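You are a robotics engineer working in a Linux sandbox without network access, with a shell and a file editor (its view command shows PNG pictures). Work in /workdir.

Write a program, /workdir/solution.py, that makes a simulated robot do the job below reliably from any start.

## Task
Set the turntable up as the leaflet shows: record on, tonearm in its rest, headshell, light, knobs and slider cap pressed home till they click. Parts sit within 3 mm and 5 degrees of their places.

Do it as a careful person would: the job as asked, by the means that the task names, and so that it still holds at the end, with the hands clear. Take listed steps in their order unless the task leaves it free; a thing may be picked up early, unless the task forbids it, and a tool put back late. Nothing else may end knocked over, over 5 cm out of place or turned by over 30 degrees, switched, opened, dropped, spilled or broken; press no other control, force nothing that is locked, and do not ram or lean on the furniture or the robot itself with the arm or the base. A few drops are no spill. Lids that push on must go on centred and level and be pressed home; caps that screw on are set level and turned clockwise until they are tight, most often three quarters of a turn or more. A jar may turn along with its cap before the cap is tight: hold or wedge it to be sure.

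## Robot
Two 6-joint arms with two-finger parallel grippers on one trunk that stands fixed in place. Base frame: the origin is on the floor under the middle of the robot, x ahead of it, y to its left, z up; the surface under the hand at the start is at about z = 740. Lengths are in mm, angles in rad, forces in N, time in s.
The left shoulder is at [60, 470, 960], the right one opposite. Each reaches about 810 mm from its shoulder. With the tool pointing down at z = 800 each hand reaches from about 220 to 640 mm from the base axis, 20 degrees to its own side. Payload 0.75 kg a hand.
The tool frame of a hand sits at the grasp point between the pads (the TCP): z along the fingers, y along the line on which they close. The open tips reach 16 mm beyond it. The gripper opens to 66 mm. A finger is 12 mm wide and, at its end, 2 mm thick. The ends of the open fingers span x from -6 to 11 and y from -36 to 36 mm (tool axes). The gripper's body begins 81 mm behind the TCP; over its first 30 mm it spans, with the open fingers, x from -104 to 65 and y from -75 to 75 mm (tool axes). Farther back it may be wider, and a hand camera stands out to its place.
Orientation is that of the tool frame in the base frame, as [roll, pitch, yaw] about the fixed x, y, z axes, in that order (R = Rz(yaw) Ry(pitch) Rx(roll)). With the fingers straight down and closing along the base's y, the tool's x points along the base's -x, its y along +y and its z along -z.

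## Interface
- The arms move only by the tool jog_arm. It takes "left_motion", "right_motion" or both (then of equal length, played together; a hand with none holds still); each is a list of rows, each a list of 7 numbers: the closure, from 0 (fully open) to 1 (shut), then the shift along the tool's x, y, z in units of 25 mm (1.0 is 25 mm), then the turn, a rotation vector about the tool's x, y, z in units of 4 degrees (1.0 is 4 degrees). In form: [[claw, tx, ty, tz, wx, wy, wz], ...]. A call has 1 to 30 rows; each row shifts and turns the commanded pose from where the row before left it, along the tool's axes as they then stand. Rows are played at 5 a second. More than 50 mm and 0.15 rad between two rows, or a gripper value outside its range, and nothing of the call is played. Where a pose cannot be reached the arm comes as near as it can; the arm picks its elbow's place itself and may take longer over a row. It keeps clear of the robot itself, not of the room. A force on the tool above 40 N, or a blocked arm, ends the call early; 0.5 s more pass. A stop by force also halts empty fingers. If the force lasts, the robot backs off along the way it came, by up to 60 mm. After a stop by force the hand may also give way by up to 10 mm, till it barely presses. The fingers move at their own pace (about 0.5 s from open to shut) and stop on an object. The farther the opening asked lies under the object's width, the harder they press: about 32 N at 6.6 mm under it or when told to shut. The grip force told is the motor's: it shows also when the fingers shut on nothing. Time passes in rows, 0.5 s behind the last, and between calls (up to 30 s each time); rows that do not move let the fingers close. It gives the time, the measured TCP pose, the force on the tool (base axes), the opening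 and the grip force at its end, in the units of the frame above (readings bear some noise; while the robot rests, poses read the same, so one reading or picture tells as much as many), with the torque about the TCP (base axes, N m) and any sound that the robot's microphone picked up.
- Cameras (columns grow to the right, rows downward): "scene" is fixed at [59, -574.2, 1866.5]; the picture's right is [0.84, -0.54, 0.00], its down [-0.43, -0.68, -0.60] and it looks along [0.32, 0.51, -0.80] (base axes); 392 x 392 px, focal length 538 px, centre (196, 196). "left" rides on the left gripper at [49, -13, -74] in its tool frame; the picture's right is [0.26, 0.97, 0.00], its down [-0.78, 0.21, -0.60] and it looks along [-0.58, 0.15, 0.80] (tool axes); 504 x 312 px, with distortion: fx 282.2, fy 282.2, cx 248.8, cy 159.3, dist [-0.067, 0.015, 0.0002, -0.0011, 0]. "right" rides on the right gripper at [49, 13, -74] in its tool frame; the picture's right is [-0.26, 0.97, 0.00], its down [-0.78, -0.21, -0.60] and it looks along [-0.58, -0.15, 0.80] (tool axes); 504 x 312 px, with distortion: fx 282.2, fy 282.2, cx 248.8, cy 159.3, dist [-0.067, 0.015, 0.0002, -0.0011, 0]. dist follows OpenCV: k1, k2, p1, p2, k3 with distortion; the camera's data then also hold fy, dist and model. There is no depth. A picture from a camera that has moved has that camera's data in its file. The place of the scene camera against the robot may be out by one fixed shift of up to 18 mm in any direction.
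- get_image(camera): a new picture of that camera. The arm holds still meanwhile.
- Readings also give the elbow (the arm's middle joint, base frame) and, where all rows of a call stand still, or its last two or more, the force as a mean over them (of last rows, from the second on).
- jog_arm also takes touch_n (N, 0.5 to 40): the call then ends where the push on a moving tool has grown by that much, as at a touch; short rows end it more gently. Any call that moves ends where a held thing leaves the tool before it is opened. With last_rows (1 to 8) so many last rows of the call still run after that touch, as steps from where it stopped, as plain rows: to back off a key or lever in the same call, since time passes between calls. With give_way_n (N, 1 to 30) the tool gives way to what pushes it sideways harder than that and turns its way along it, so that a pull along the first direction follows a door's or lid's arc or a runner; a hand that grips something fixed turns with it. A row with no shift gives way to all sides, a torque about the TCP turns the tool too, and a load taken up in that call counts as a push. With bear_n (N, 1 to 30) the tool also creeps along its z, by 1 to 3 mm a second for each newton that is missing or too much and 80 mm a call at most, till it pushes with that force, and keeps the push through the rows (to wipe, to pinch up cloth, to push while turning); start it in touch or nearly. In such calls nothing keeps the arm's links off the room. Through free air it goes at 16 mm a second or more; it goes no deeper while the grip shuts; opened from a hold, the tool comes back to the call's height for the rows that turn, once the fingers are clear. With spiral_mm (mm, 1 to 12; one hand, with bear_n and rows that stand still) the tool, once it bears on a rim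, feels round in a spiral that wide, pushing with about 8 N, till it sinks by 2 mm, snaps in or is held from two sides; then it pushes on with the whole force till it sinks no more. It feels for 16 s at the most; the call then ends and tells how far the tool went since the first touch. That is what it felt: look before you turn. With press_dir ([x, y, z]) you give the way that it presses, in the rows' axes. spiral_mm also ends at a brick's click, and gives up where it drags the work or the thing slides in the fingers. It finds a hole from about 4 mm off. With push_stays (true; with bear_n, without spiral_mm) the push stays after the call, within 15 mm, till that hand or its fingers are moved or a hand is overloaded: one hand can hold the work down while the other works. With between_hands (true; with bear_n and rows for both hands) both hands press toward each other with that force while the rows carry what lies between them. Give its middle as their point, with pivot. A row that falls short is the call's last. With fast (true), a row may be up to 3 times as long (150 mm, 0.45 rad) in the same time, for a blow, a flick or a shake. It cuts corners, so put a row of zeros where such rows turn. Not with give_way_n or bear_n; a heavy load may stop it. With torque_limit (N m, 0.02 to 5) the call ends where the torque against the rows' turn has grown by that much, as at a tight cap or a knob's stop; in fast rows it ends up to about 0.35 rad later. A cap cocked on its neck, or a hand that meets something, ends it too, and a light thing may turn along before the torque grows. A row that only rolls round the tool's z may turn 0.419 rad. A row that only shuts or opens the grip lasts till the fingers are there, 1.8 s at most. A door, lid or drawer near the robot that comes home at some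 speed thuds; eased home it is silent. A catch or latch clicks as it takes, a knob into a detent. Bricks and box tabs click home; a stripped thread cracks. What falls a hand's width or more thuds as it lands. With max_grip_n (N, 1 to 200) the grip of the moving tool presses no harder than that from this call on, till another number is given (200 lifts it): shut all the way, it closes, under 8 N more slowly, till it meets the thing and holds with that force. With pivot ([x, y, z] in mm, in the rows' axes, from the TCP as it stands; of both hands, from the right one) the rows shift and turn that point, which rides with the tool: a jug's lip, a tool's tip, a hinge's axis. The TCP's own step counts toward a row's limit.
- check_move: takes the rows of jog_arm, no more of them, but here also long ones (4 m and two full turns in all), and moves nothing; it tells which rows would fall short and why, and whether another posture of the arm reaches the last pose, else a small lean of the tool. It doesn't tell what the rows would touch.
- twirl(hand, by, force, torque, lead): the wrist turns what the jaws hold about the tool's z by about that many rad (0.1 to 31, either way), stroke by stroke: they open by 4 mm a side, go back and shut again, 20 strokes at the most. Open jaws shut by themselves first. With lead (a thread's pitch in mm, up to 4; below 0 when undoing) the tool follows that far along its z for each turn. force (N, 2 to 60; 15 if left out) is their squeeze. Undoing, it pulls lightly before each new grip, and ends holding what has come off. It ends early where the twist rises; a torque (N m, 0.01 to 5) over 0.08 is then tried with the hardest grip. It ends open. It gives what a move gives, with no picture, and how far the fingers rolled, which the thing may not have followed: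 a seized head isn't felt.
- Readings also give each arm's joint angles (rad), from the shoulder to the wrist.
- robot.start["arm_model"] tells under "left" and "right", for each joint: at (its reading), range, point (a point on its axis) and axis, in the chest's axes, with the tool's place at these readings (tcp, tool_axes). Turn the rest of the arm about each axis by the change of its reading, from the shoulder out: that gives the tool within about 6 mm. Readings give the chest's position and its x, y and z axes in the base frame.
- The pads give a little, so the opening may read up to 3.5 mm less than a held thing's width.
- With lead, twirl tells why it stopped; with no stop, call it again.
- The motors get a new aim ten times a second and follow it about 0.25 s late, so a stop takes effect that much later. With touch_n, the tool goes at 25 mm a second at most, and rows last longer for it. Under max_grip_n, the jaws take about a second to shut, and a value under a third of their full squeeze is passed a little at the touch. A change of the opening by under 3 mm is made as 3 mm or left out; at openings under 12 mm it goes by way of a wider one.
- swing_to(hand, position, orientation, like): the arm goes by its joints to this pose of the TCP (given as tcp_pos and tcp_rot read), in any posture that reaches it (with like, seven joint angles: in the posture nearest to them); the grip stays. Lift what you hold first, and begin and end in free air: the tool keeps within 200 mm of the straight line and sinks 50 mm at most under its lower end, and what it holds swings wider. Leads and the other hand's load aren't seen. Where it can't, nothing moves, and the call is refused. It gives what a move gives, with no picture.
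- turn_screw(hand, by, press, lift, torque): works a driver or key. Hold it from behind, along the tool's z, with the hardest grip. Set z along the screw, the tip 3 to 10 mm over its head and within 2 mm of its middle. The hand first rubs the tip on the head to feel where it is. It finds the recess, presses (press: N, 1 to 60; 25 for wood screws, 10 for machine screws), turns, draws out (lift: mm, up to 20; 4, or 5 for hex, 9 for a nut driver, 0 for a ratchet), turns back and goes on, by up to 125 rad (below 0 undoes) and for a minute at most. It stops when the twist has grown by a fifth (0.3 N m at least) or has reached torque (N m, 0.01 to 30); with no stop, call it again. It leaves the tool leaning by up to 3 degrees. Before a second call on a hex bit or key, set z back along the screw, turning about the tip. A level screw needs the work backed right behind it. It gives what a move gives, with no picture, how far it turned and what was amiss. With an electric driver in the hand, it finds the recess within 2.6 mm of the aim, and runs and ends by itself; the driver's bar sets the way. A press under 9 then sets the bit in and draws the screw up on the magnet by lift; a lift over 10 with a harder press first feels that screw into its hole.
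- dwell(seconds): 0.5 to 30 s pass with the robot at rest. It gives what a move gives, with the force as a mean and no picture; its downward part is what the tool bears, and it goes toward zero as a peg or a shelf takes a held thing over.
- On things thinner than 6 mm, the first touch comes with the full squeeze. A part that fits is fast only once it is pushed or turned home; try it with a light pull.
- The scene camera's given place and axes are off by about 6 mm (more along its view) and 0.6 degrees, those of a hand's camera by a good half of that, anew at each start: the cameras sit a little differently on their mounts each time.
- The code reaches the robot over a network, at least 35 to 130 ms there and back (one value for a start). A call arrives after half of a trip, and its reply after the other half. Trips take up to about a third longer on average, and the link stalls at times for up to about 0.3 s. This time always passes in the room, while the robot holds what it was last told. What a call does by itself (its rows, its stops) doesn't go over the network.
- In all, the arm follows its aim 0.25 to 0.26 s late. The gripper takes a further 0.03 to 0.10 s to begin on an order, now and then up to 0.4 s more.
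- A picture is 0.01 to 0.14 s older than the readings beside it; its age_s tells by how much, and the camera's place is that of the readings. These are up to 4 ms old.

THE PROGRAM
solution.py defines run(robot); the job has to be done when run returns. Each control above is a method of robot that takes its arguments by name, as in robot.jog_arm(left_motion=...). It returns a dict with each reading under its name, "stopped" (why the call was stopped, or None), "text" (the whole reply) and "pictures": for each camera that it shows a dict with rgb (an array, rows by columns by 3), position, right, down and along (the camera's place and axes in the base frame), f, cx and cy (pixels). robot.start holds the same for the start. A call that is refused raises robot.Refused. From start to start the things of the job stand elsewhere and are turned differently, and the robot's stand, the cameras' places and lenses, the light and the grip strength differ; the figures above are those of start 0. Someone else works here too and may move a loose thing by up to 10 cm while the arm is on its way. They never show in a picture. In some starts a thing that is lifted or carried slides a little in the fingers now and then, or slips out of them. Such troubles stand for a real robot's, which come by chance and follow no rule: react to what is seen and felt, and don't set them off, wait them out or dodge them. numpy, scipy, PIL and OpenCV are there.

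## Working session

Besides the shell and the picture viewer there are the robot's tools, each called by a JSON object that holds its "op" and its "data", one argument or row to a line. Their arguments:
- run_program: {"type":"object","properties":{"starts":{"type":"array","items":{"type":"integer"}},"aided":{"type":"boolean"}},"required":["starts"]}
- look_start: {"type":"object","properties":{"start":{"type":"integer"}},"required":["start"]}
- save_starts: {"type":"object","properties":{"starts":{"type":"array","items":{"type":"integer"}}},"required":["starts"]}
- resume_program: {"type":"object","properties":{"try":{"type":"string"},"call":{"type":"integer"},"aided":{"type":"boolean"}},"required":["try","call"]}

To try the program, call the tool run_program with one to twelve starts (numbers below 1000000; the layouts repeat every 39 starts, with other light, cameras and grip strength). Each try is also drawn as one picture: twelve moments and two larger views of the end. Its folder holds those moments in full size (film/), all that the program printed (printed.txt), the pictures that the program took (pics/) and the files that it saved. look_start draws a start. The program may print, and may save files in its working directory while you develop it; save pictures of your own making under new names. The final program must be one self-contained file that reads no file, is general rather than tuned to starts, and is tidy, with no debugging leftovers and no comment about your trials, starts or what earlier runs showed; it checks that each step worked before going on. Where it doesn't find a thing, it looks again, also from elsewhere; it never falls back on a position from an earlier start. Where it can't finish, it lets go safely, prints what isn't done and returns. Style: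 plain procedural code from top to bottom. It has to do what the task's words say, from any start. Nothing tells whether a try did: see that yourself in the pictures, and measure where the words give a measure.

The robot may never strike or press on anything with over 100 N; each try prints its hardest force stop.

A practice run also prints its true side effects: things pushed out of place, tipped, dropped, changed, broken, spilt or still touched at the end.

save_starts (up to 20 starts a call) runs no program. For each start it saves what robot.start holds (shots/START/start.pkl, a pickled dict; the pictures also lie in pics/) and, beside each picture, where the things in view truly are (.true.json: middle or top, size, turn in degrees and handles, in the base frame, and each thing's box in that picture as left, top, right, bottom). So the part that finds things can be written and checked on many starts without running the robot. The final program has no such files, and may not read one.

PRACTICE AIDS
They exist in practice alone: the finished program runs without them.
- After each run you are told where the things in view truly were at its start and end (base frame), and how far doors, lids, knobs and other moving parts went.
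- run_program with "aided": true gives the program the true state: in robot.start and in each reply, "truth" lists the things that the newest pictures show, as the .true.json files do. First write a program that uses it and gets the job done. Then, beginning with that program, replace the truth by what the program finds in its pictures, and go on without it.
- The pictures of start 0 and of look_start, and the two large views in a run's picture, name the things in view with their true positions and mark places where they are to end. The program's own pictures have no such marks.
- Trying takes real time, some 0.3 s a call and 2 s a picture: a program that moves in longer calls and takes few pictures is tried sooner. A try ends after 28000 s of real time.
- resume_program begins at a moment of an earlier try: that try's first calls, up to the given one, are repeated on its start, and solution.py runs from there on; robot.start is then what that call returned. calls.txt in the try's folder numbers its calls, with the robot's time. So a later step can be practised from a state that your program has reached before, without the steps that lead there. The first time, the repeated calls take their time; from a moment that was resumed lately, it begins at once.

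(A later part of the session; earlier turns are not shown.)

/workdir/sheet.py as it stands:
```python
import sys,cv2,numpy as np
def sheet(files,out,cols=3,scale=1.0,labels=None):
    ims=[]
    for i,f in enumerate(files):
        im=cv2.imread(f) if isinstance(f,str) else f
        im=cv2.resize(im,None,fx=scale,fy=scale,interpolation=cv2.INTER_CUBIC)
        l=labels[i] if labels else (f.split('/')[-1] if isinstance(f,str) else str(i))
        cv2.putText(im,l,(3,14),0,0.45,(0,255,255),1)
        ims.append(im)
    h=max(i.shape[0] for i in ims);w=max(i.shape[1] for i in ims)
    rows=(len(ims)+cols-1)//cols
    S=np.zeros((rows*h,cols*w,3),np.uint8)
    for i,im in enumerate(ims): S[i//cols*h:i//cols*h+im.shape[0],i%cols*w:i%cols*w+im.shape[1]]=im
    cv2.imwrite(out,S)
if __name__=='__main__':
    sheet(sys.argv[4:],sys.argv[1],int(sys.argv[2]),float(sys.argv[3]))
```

View /workdir/v/a.png

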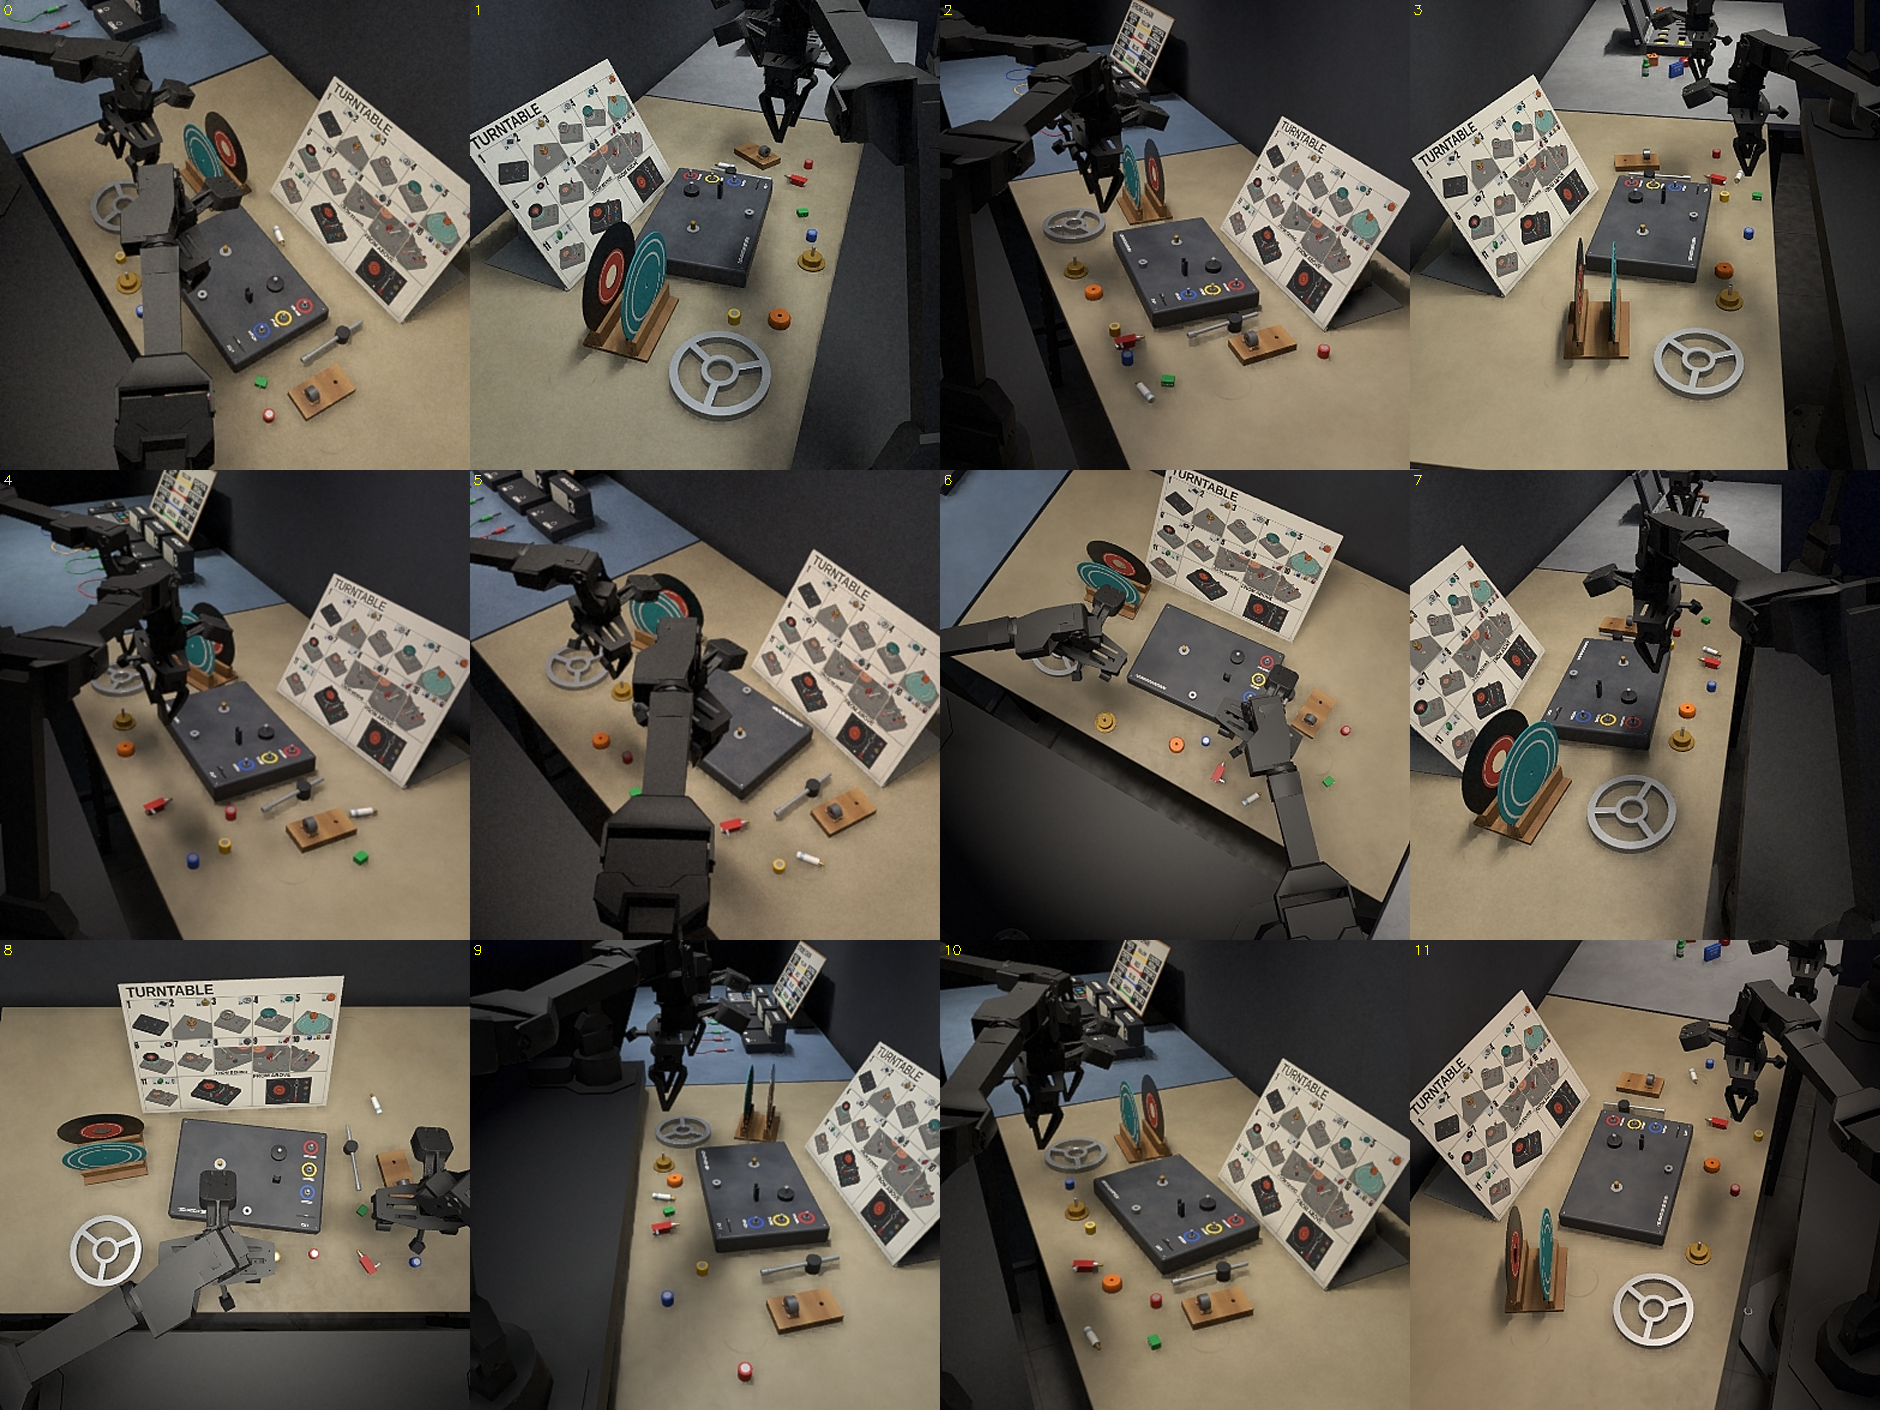

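View /workdir/v/b.png

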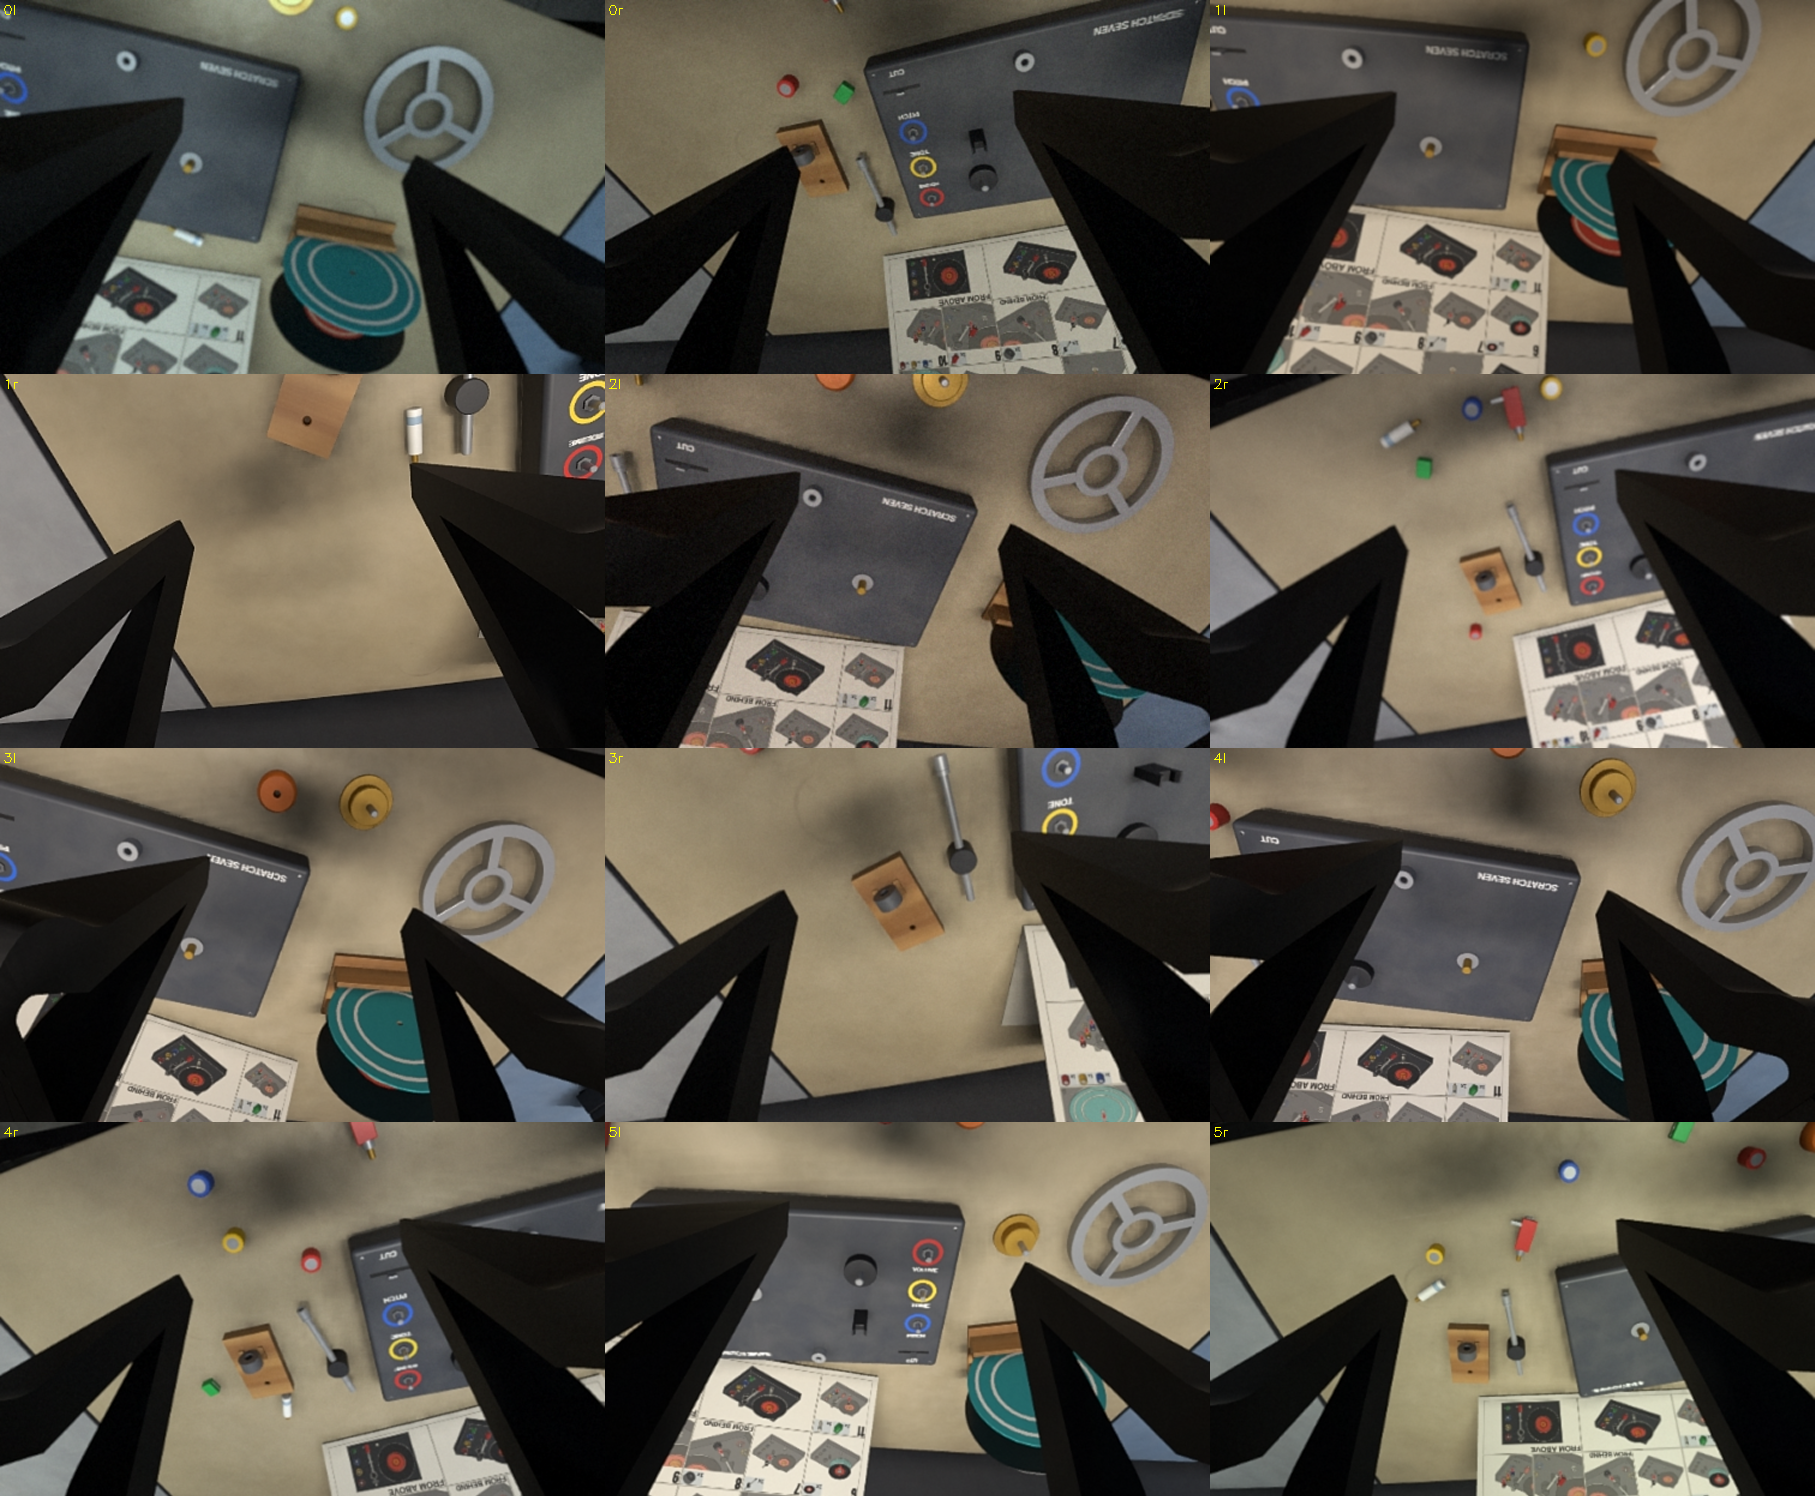

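```bash
cd /workdir; cat > explib.py <<'E'
import numpy as np, pickle, cv2, json
from scipy.spatial.transform import Rotation as Rot
np.set_printoptions(precision=2,suppress=True,linewidth=200)
DOWN=np.diag([-1.,1,-1])
def Rx(a): return Rot.from_euler('x',a,degrees=True).as_matrix()
def Ry(a): return Rot.from_euler('y',a,degrees=True).as_matrix()
def Rz(a): return Rot.from_euler('z',a,degrees=True).as_matrix()
def rpy(R): return Rot.from_matrix(R).as_euler('xyz').tolist()
def pose(r,h): return np.array(r[h+'_tcp_pos'],float),Rot.from_euler('xyz',r[h+'_tcp_rot']).as_matrix()
def rows(p0,R0,p1,R1,claw,step=40,turn=7.5,n=None):
    rv=Rot.from_matrix(R0.T@R1).as_rotvec()
    n=n or int(max(1,np.ceil(np.linalg.norm(p1-p0)/step),np.ceil(np.degrees(np.linalg.norm(rv))/turn)))
    out=[]
    for i in range(n):
        R=R0@Rot.from_rotvec(rv*i/n).as_matrix()
        out.append([claw,*(R.T@(p1-p0)/n/25),*(np.degrees(rv)/n/4)])
    return [[float(x) for x in r] for r in out]
LOG=[]
def keep(r,tag=''):
    LOG.append((tag,r)); pickle.dump(LOG,open('log.pkl','wb')); return r
E
cat > e1.py <<'E'
def run(robot):
    r=robot.start
    print(r.keys()); print(r.get('truth'))
    h='right'
    p,R=pose(r,h)
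    r=robot.jog_arm(right_motion=rows(p,R,np.array([300,-350,1050.]),DOWN,0)); print(r['text']); print(r.keys(), r['pictures'].keys())
    h='left'
    for P,tilt in [((480,60,1020),10),((560,160,1000),10),((560,60,1000),10),((560,-40,1000),10),((620,160,1030),10),((620,60,1030),10),((620,-40,1030),10),((620,-120,1030),10),((560,-120,960),10),((560,0,930),10),((560,120,930),10)]:
        try:
            r=robot.swing_to(hand=h,position=list(P),orientation=rpy(Ry(-tilt)@DOWN))
        except robot.Refused as e: print('ref',e); continue
        print(P,r['left_tcp_pos'],r['left_tcp_rot'],r['left_joint angles'],r['left_ft_force'],r['clock'],r['stopped'])
        r=keep(robot.get_image(camera=h))
    print(r['text'])
E
cat explib.py e1.py > solution.py
```

```text
(no output)
```

{"op": "run_program", "data": {
  "starts": [2],
  "aided": true
}}

```text
start 2: the program ran to its end; ended at 5 s after 14 calls; force stops 0; side effects: none; picture: runs/004_start2/film.png
truly, at the start (base frame, mm): turntable base middle [523.0, 13.0, 780.0], turned -94.0 degrees; spindle hub middle [319.0, 113.0, 761.0], turned 148.0 degrees; platter middle [366.0, 302.0, 747.0], turned -94.0 degrees; slipmat middle [523.0, 329.0, 832.0], turned -94.0 degrees; single adapter middle [332.0, 17.0, 748.0], turned -176.0 degrees; vinyl record middle [581.0, 325.0, 835.0], turned -94.0 degrees; tonearm middle [525.0, -190.0, 753.0], turned -86.0 degrees; counterweight middle [546.0, -259.0, 770.0], turned -89.0 degrees; headshell middle [350.0, -158.0, 749.0], turned -93.0 degrees; target light middle [331.0, -285.0, 747.0], turned -79.0 degrees; red knob middle [663.0, -317.0, 749.0], turned 99.0 degrees; yellow knob middle [334.0, -116.0, 749.0], turned 89.0 degrees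; blue knob middle [331.0, -201.0, 749.0], turned -125.0 degrees; slider cap middle [377.0, -278.0, 747.0], turned -118.0 degrees; record rack middle [553.0, 327.0, 760.0], turned -94.0 degrees; parts block middle [571.0, -257.0, 750.0], turned -89.0 degrees
truly, at the end (base frame, mm): turntable base middle [523.0, 13.0, 780.0], turned -94.0 degrees; spindle hub middle [319.0, 113.0, 761.0], turned 148.0 degrees; platter middle [366.0, 302.0, 747.0], turned -94.0 degrees; slipmat middle [523.0, 329.0, 832.0], turned -94.0 degrees; single adapter middle [332.0, 17.0, 748.0], turned -176.0 degrees; vinyl record middle [581.0, 325.0, 835.0], turned -94.0 degrees; tonearm middle [525.0, -190.0, 753.0], turned -86.0 degrees; counterweight middle [546.0, -259.0, 770.0], turned -89.0 degrees; headshell middle [350.0, -158.0, 749.0], turned -93.0 degrees; target light middle [331.0, -285.0, 747.0], turned -79.0 degrees; red knob middle [663.0, -317.0, 749.0], turned 99.0 degrees; yellow knob middle [334.0, -116.0, 749.0], turned 89.0 degrees; blue knob middle [331.0, -201.0, 749.0], turned -125.0 degrees; slider cap middle [377.0, -278.0, 747.0], turned -118.0 degrees; record rack middle [553.0, 327.0, 760.0], turned -94.0 degrees; leaflet middle [788.0, -49.0, 873.0], turned -88.0 degrees
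e': [21.0, 21.0, 19.0], 'yaw': 89.0, 'tilt': 0, 'foot_top_z': [740.0, 759.0]}, {'name': 'blue knob', 'centre': [331.0, -201.0, 749.0], 'size': [21.0, 21.0, 19.0], 'yaw': -125.0, 'tilt': 0, 'foot_top_z': [740.0, 759.0]}, {'name': 'slider cap', 'centre': [377.0, -278.0, 747.0], 'size': [14.0, 22.0, 17.0], 'yaw': -118.0, 'tilt': 90, 'foot_top_z': [740.0, 754.0]}, {'name': 'record rack', 'centre': [553.0, 327.0, 760.0], 'size': [140.0, 110.0, 40.0], 'yaw': -94.0, 'tilt': 0, 'foot_top_z': [740.0, 780.0]}, {'name': 'parts block', 'centre': [571.0, -257.0, 750.0], 'size': [60.0, 110.0, 20.0], 'yaw': -89.0, 'tilt': 0, 'foot_top_z': [740.0, 759.0]}]
clock: 1.6
left_tcp_pos: [343.1, 84.4, 1014.6]
left_tcp_rot: [3.121, -0.014, 3.138]
left_ft_force: [-2.2, 3.2, -1.8]
left_torque: [-0.03, -0.01, -0.02]
left_gripper_width: 66.0
left_grasp_force: 0.1
left_joint angles: [0.939, 0.449, 0.0, 1.089, 0.0, 1.628, 0.934]
left_elbow: [169.0, 321.9, 1205.0]
right_tcp_pos: [301.1, -347.9, 1049.9]
right_tcp_rot: [3.138, -0.005, -3.141]
right_ft_force: [4.7, 2.3, 2.6]
right_torque: [-0.08, 0.09, -0.07]
right_gripper_width: 66.0
right_grasp_force: 0.1
right_joint angles: [0.464, -0.29, 0.0, 1.911, 0.005, 1.525, 0.464]
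right_elbow: [35.0, -483.1, 1265.0]
right joints allow a turn about the tool's z of: [2.443, -3.491]
chest position: [-0.0, -0.0, 960.0]
chest axes: [[1.0, 0.0, 0.0], [0.0, 1.0, 0.0], [0.0, 0.0, 1.0]]
dict_keys(['stopped', 'text', 'clock', 'left_tcp_pos', 'left_tcp_rot', 'left_ft_force', 'left_torque', 'left_gripper_width', 'left_grasp_force', 'left_joint angles', 'left_elbow', 'right_tcp_pos', 'right_tcp_rot', 'right_ft_force', 'right_torque', 'right_gripper_width', 'right_grasp_force', 'right_joint angles', 'right_elbow', "right joints allow a turn about the tool's z of", 'chest position', 'chest axes', 'truth', 'pictures']) dict_keys([])
ref it found no way there; nothing moved
(560, 160, 1000) [558.1, 160.2, 991.8] [3.133, 0.16, 3.141] [0.588, 0.955, 0.0, 0.26, -0.098, 1.796, 0.56] [-3.9, 1.9, 0.2] 3.3 None
ref it found no way there; nothing moved
ref it found no way there; nothing moved
ref it found no way there; nothing moved
ref it found no way there; nothing moved
ref it found no way there; nothing moved
ref it found no way there; nothing moved
ref it found no way there; nothing moved
ref it found no way there; nothing moved
(560, 120, 930) [556.4, 121.1, 918.6] [3.122, 0.15, 3.128] [0.648, 1.07, 0.0, 0.284, -0.105, 1.677, 0.618] [-4.9, 4.2, 0.4] 4.7 None
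taken
```

```bash
cd /workdir; ls -R runs/004_start2 | head -40; cat runs/004_start2/calls.txt | cut -c1-200; python3 -c "
import pickle
L=pickle.load(open('runs/004_start2/log.pkl','rb'))
print([t for t in L[0][1]['truth'] if t['name']=='leaflet'])
"
```

```text
runs/004_start2:
calls.txt
film
film.png
log.pkl
pics
printed.txt
solution.py

runs/004_start2/film:
00_0s.png
01_0s.png
02_0s.png
03_0s.png
04_0s.png
05_0s.png
06_5s.png
07_5s.png
08_5s.png
09_5s.png
10_5s.png
11_5s.png

runs/004_start2/pics:
000_left.json
000_left.png
000_right.json
000_right.png
000_scene.json
000_scene.png
004_left.json
004_left.png
014_left.json
014_left.png
1 1.6 s jog_arm
2 3.3 s swing_to
3 3.3 s get_image
4 4.7 s swing_to
5 4.7 s get_image
[{'name': 'leaflet', 'centre': [788.0, -49.0, 873.0], 'size': [420.0, 193.0, 265.0], 'yaw': -88.0, 'tilt': 0, 'foot_top_z': [740.0, 1005.0]}]
```

View /workdir/runs/004_start2/film.png

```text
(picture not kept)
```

```bash
cd /workdir; cat > kin.py <<'E'
JI=[0,1,3,4,5,6]
def rotv(v): return cv2.Rodrigues(np.asarray(v,float))[0]
def logr(R): return Rot.from_matrix(R).as_rotvec()
def fk(m,q,chest=np.array([0,0,960.])):
    R=np.eye(3);t=np.zeros(3);ax=[];pt=[]
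    for k,j in enumerate(JI):
        a=np.array(m['axis'][j]);a/=np.linalg.norm(a);p=np.array(m['point'][j])
        ax.append(R@a);pt.append(R@p+t+chest)
        Rj=rotv(a*(q[k]-m['at'][j]))
        t=R@(p-Rj@p)+t;R=R@Rj
    T=np.array(m['tool_axes']).T
    u,_,v=np.linalg.svd(T)
    return R@np.array(m['tcp'])+t+chest,R@u@v,np.array(ax),np.array(pt)
def ik(m,P,Rt,q0,it=60):
    q=np.array(q0,float);lim=np.array([m['range'][j] for j in JI])
    for i in range(it):
        p,R,ax,pt=fk(m,q)
        e=np.r_[P-p,200*logr(Rt@R.T)]
        if np.linalg.norm(e)<0.05: break
        J=np.vstack([np.cross(ax,p-pt).T,200*ax.T])
        d=J.T@np.linalg.solve(J@J.T+25*np.eye(6),e)
        d*=min(1,0.4/np.abs(d).max())
        q=np.clip(q+d,lim[:,0],lim[:,1])
    return q,np.linalg.norm(e)
E
cat explib.py kin.py > xl.py; python3 -c "
from xl import *
d=pickle.load(open('shots/2/start.pkl','rb'))
for h in ['left','right']:
    m=d['arm_model'][h]
    p,R,ax,pt=fk(m,np.zeros(6)); print(p,R,ax,pt,sep='\n')
L=pickle.load(open('runs/004_start2/log.pkl','rb'))
for t,r in L:
  for h in ['left','right']:
    q=np.array(r[h+'_joint angles'])[JI]
    p,R,_,_=fk(d['arm_model'][h],q); P,RR=pose(r,h); print(p-P,np.degrees(logr(R@RR.T)))
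  c=r['pictures']['left'];P,RR=pose(r,'left');print(RR.T@(c['position']-P),RR.T@np.c_[c['right'],c['down'],c['along']])
"
```

```text
[ 119.53  470.06 1759.79]
[[ 1.  0. -0.]
 [-0.  1.  0.]
 [ 0. -0.  1.]]
[[ 0.  0. -1.]
 [-0.  1.  0.]
 [-0.  1. -0.]
 [-0.  0. -1.]
 [-0.  1. -0.]
 [-0. -0. -1.]]
[[  60.    470.    911.9 ]
 [  60.    470.    960.  ]
 [ 119.52  470.06 1260.02]
 [ 119.51  469.97 1460.04]
 [ 119.55  470.   1560.04]
 [ 119.52  470.01 1664.77]]
[ 119.43 -469.95 1759.76]
[[ 1. -0. -0.]
 [ 0.  1. -0.]
 [ 0.  0.  1.]]
[[ 0.  0.  1.]
 [-0.  1.  0.]
 [-0.  1.  0.]
 [-0. -0.  1.]
 [ 0.  1.  0.]
 [ 0. -0.  1.]]
[[  60.   -470.    912.  ]
 [  60.   -470.    960.  ]
 [ 119.53 -470.   1259.99]
 [ 119.58 -470.04 1460.  ]
 [ 119.51 -469.99 1560.01]
 [ 119.53 -470.04 1664.84]]Traceback (most recent call last):
  File "<string>", line 10, in <module>
    q=np.array(r[h+'_joint angles'])[JI]
               ~^^^^^^^^^^^^^^^^^^^
KeyError: 'left_joint angles'
```

```bash
cd /workdir; python3 -c "
from xl import *
L=pickle.load(open('runs/004_start2/log.pkl','rb'))
print(L[0][1].keys(), L[0][1]['text']); c=L[0][1]['pictures']['left']; print({k:v for k,v in c.items() if k!='rgb'})
for s in range(5):
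  d=pickle.load(open(f'shots/{s}/start.pkl','rb'))
  for h in ['left','right']:
    c=d['pictures'][h];P,RR=pose(d,h);print(RR.T@(c['position']-P),(RR.T@np.c_[c['right'],c['down'],c['along']]).T.ravel().round(3).tolist(),c['f'],c['cx'],c['cy'],c['dist'].tolist())
"
```

```text
dict_keys(['stopped', 'text', 'taken', 'truth', 'pictures']) taken
{'position': array([ 497.8,  146.8, 1058. ]), 'right': array([-0.25,  0.97, -0.04]), 'down': array([0.67, 0.2 , 0.72]), 'along': array([ 0.7 ,  0.16, -0.7 ]), 'f': 282.2, 'cx': 248.8, 'cy': 159.3, 'fy': 282.2, 'dist': array([-0.07,  0.01,  0.  , -0.  ,  0.  ]), 'model': 'radial', 'age_s': 0.083}
[ 48.59 -12.22 -74.03] [0.256, 0.967, -0.0, -0.775, 0.205, -0.598, -0.578, 0.153, 0.802] 282.2 248.8 159.3 [-0.067, 0.015, 0.0002, -0.0011, 0.0]
[ 47.99  13.17 -74.27] [-0.255, 0.967, -0.001, -0.776, -0.206, -0.597, -0.577, -0.151, 0.802] 282.2 248.8 159.3 [-0.067, 0.015, 0.0002, -0.0011, 0.0]
[ 49.2  -13.19 -74.4 ] [0.256, 0.967, -0.001, -0.776, 0.205, -0.596, -0.576, 0.153, 0.803] 282.2 248.8 159.3 [-0.067, 0.015, 0.0002, -0.0011, 0.0]
[ 48.89  12.61 -73.93] [-0.257, 0.967, -0.0, -0.776, -0.206, -0.596, -0.576, -0.153, 0.803] 282.2 248.8 159.3 [-0.067, 0.015, 0.0002, -0.0011, 0.0]
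[ 49.24 -12.72 -74.48] [0.255, 0.967, 0.001, -0.777, 0.206, -0.595, -0.576, 0.151, 0.804] 282.2 248.8 159.3 [-0.067, 0.015, 0.0002, -0.0011, 0.0]
[ 48.84  13.47 -74.17] [-0.257, 0.966, -0.001, -0.776, -0.207, -0.596, -0.576, -0.153, 0.803] 282.2 248.8 159.3 [-0.067, 0.015, 0.0002, -0.0011, 0.0]
[ 48.16 -12.58 -74.28] [0.257, 0.966, 0.001, -0.775, 0.207, -0.597, -0.577, 0.152, 0.802] 282.2 248.8 159.3 [-0.067, 0.015, 0.0002, -0.0011, 0.0]
[ 48.02  12.63 -74.12] [-0.257, 0.966, 0.002, -0.775, -0.205, -0.598, -0.577, -0.155, 0.802] 282.2 248.8 159.3 [-0.067, 0.015, 0.0002, -0.0011, 0.0]
[ 48.36 -13.55 -74.58] [0.258, 0.966, 0.0, -0.775, 0.207, -0.597, -0.577, 0.154, 0.802] 282.2 248.8 159.3 [-0.067, 0.015, 0.0002, -0.0011, 0.0]
[ 49.17  12.51 -74.42] [-0.256, 0.967, 0.001, -0.775, -0.205, -0.598, -0.578, -0.154, 0.802] 282.2 248.8 159.3 [-0.067, 0.015, 0.0002, -0.0011, 0.0]
```

```bash
cd /workdir; cat > e1.py <<'E'
def camtool(r,h):
    c=r['pictures'][h];P,RR=pose(r,h)
    M=RR.T@np.c_[c['right'],c['down'],c['along']];u,_,v=np.linalg.svd(M)
    return RR.T@(c['position']-P),u@v
def run(robot):
    r=robot.start
    M=r['arm_model']
    CT={h:camtool(r,h) for h in ('left','right')}
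    r=robot.swing_to(hand='left',position=[300,450,1050],orientation=rpy(DOWN))
    r=robot.swing_to(hand='right',position=[450,-200,1050],orientation=rpy(DOWN))
    T={t['name']:t for t in robot.get_image(camera='right')['truth']}
    print(T.keys()); L=T['leaflet']; print(L)
    Rl=Rz(L['yaw']+90); c=np.array(L['centre'])
    up=Rl@np.array([193,0,265.]);up/=np.linalg.norm(up); rt=Rl@np.array([0,-1.,0]); n=np.cross(rt,up)
    print(n)
    h='right'
    for b in (80,0,-90):
      for a in (160,80,0,-80,-160):
        tgt=c+a*rt+b*up
        best=None
        for d,side in ((150,0),(170,.3),(200,.5),(230,.7)):
          for roll in (0,-20,20,-40,40):
            v=n+side*rt;v/=np.linalg.norm(v)
            z=-v;x=np.cross(-up,z);x/=np.linalg.norm(x);y=np.cross(z,x)
            Rc=np.c_[x,y,z]@Rz(roll)@Rx(8)
            R=Rc@CT[h][1].T;P=tgt+d*v-R@CT[h][0]
            q,e=ik(M[h],P,R,[0.5,0.3,0.8,0,0.5,-2.5])
            if e>1: q,e=ik(M[h],P,R,[0.5,0.3,0.8,0,0.5,2.5])
            if e>1: q,e=ik(M[h],P,R,[0.5,0.3,0.8,-1.5,0.5,-1.5])
            if e<1 and P[2]>840: best=P,R,q;break
          if best: break
        if not best: print('no',a,b);continue
        P,R,q=best
        try: r=robot.swing_to(hand=h,position=P.tolist(),orientation=rpy(R),like=np.insert(q,2,0).tolist())
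        except robot.Refused as e: print('ref',e); continue
        print(a,b,d,roll,P,q,r['right_tcp_pos'],r['stopped'])
        keep(robot.get_image(camera=h))
E
cat explib.py kin.py e1.py > solution.py
```

```text
(no output)
```

{"op": "run_program", "data": {
  "starts": [27],
  "aided": true
}}

```text
start 27: the program crashed; ended at 3 s after 3 calls; force stops 0; side effects: none; picture: runs/005_start27/film.png
truly, at the start (base frame, mm): turntable base middle [405.0, -25.0, 780.0], turned -88.0 degrees; spindle hub middle [245.0, 94.0, 761.0], turned 88.0 degrees; platter middle [314.0, 288.0, 747.0], turned 84.0 degrees; slipmat middle [449.0, 256.0, 832.0], turned -85.0 degrees; single adapter middle [229.0, -46.0, 748.0], turned 59.0 degrees; vinyl record middle [507.0, 260.0, 835.0], turned -85.0 degrees; tonearm middle [430.0, -248.0, 753.0], turned -93.0 degrees; counterweight middle [445.0, -337.0, 770.0], turned -105.0 degrees; headshell middle [232.0, -221.0, 749.0], turned -72.0 degrees; target light middle [562.0, -57.0, 747.0], turned -153.0 degrees; red knob middle [316.0, -385.0, 749.0], turned 139.0 degrees; yellow knob middle [215.0, -147.0, 749.0], turned -6.0 degrees; blue knob middle [376.0, -340.0, 749.0], turned 156.0 degrees; slider cap middle [569.0, -286.0, 747.0], turned -164.0 degrees; parts block middle [469.0, -343.0, 750.0], turned -105.0 degrees; record rack middle [478.0, 258.0, 760.0], turned -85.0 degrees
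truly, at the end (base frame, mm): turntable base middle [405.0, -25.0, 780.0], turned -88.0 degrees; spindle hub middle [245.0, 94.0, 761.0], turned 88.0 degrees; platter middle [314.0, 288.0, 747.0], turned 84.0 degrees; slipmat middle [449.0, 256.0, 832.0], turned -85.0 degrees; single adapter middle [229.0, -46.0, 748.0], turned 59.0 degrees; vinyl record middle [507.0, 260.0, 835.0], turned -85.0 degrees; tonearm middle [430.0, -248.0, 753.0], turned -93.0 degrees; counterweight middle [445.0, -337.0, 770.0], turned -105.0 degrees; headshell middle [232.0, -221.0, 749.0], turned -72.0 degrees; target light middle [562.0, -57.0, 747.0], turned -153.0 degrees; red knob middle [316.0, -385.0, 749.0], turned 139.0 degrees; yellow knob middle [215.0, -147.0, 749.0], turned -6.0 degrees; blue knob middle [376.0, -340.0, 749.0], turned 156.0 degrees; slider cap middle [569.0, -286.0, 747.0], turned -164.0 degrees; parts block middle [469.0, -343.0, 750.0], turned -105.0 degrees; record rack middle [478.0, 258.0, 760.0], turned -85.0 degrees
dict_keys(['turntable base', 'spindle hub', 'platter', 'slipmat', 'single adapter', 'vinyl record', 'tonearm', 'counterweight', 'headshell', 'target light', 'red knob', 'yellow knob', 'blue knob', 'slider cap', 'parts block', 'record rack'])
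Traceback (most recent call last):
  File "solution.py", line 56, in run
    print(T.keys()); L=T['leaflet']; print(L)
                       ~^^^^^^^^^^^
KeyError: 'leaflet'
```

```bash
cd /workdir; sed -i 's/position=\[450,-200,1050\],orientation=rpy(DOWN)/position=[430,-130,1050],orientation=rpy(Ry(-25)@DOWN)/' e1.py; cat explib.py kin.py e1.py > solution.py
```

```text
(no output)
```

{"op": "run_program", "data": {
  "starts": [27],
  "aided": true
}}

```text
start 27: the program ran to its end; ended at 34 s after 26 calls; force stops 3, the hardest at 40 N; side effects: none; picture: runs/006_start27/film.png
truly, at the start (base frame, mm): turntable base middle [405.0, -25.0, 780.0], turned -88.0 degrees; spindle hub middle [245.0, 94.0, 761.0], turned 88.0 degrees; platter middle [314.0, 288.0, 747.0], turned 84.0 degrees; slipmat middle [449.0, 256.0, 832.0], turned -85.0 degrees; single adapter middle [229.0, -46.0, 748.0], turned 59.0 degrees; vinyl record middle [507.0, 260.0, 835.0], turned -85.0 degrees; tonearm middle [430.0, -248.0, 753.0], turned -93.0 degrees; counterweight middle [445.0, -337.0, 770.0], turned -105.0 degrees; headshell middle [232.0, -221.0, 749.0], turned -72.0 degrees; target light middle [562.0, -57.0, 747.0], turned -153.0 degrees; red knob middle [316.0, -385.0, 749.0], turned 139.0 degrees; yellow knob middle [215.0, -147.0, 749.0], turned -6.0 degrees; blue knob middle [376.0, -340.0, 749.0], turned 156.0 degrees; slider cap middle [569.0, -286.0, 747.0], turned -164.0 degrees; parts block middle [469.0, -343.0, 750.0], turned -105.0 degrees; record rack middle [478.0, 258.0, 760.0], turned -85.0 degrees
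truly, at the end (base frame, mm): turntable base middle [403.0, -24.0, 780.0], turned -88.0 degrees; spindle hub middle [245.0, 94.0, 761.0], turned 88.0 degrees; platter middle [314.0, 288.0, 747.0], turned 84.0 degrees; slipmat middle [449.0, 256.0, 832.0], turned -85.0 degrees; single adapter middle [229.0, -46.0, 748.0], turned 59.0 degrees; vinyl record middle [507.0, 260.0, 835.0], turned -85.0 degrees; tonearm middle [430.0, -248.0, 753.0], turned -93.0 degrees; counterweight middle [445.0, -337.0, 770.0], turned -105.0 degrees; headshell middle [232.0, -221.0, 749.0], turned -72.0 degrees; target light middle [562.0, -57.0, 747.0], turned -153.0 degrees; red knob middle [316.0, -385.0, 749.0], turned 139.0 degrees; yellow knob middle [215.0, -147.0, 749.0], turned -6.0 degrees; blue knob middle [376.0, -340.0, 749.0], turned 156.0 degrees; slider cap middle [569.0, -286.0, 747.0], turned -164.0 degrees; record rack middle [478.0, 258.0, 760.0], turned -85.0 degrees; leaflet middle [736.0, 32.0, 873.0], turned -89.0 degrees
dict_keys(['turntable base', 'spindle hub', 'platter', 'slipmat', 'single adapter', 'vinyl record', 'tonearm', 'counterweight', 'headshell', 'target light', 'red knob', 'yellow knob', 'blue knob', 'slider cap', 'parts block', 'leaflet'])
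{'name': 'leaflet', 'centre': [713.0, 12.0, 873.0], 'size': [420.0, 193.0, 265.0], 'yaw': -92.0, 'tilt': 0, 'foot_top_z': [740.0, 1005.0]}
[-0.81  0.03  0.59]
160 80 150 0 [ 714.5  -147.43  987.48] [ 0.62  1.01  0.95 -2.19  0.84 -1.13] [711.4, -145.9, 970.9] None
80 80 150 -20 [716.75 -61.79 986.47] [ 0.67  1.14  0.65 -2.18  0.57 -1.48] [715.1, -60.9, 967.8] None
0 80 170 -40 [701.05  -0.25 995.61] [ 0.62  1.18  0.55 -0.15 -0.27  2.63] [699.1, 3.4, 961.4] None
-80 80 230 0 [ 675.76   12.64 1019.75] [ 0.75  1.18  0.54 -2.39  0.51 -0.68] [679.5, 10.9, 984.8] None
no -160 80
160 0 150 0 [ 667.43 -145.78  922.82] [ 0.68  1.    1.2  -2.29  1.03 -0.92] [665.6, -145.8, 893.5] None
80 0 150 -20 [669.68 -60.14 921.8 ] [ 0.73  1.09  0.99 -2.39  0.8  -1.18] [666.2, -61.7, 904.8] None
0 0 170 -20 [656.79  -3.4  932.63] [ 0.75  1.15  0.87 -2.63  0.7  -0.84] [655.4, -6.7, 914.3] None
-80 0 200 -40 [636.87  54.83 944.75] [ 0.72  1.21  0.71 -0.14 -0.53  2.68] [632.7, 58.3, 921.2] None
no -160 0
160 -90 150 0 [ 614.48 -143.93  850.07] [ 0.75  1.08  1.35 -2.3   1.22 -0.77] [607.6, -47.3, 829.1] stopped (right hand): the force on the tool passed its limit at 40 N (the readings are from after the stop); the commanded pose is now the measured one
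80 -90 150 -20 [616.73 -58.29 849.05] [ 0.8   1.15  1.17 -2.44  1.01 -1.04] [591.0, -5.5, 903.6] stopped (right hand): the force on the tool passed its limit at 40 N (the readings are from after the stop); the commanded pose is now the measured one
0 -90 170 -20 [603.84  -1.55 859.88] [ 0.82  1.19  1.07  0.49 -0.94  2.39] [508.6, 83.5, 792.7] stopped (right hand): the force on the tool passed its limit at 40 N (the readings are from after the stop); the commanded pose is now the measured one
ref it found no way there; nothing moved
no -160 -90
```

```bash
cd /workdir; python3 -c "
from sheet import *
import glob
f=sorted(glob.glob('runs/006_start27/pics/*right.png'))[2:]
print(f)
sheet(f[:4],'v/a.png',2,2)
sheet(f[4:8],'v/b.png',2,2)
sheet(f[8:],'v/c.png',2,2)
"
```

```text
['runs/006_start27/pics/006_right.png', 'runs/006_start27/pics/008_right.png', 'runs/006_start27/pics/011_right.png', 'runs/006_start27/pics/013_right.png', 'runs/006_start27/pics/016_right.png', 'runs/006_start27/pics/018_right.png', 'runs/006_start27/pics/020_right.png', 'runs/006_start27/pics/023_right.png', 'runs/006_start27/pics/025_right.png', 'runs/006_start27/pics/028_right.png', 'runs/006_start27/pics/030_right.png']
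```

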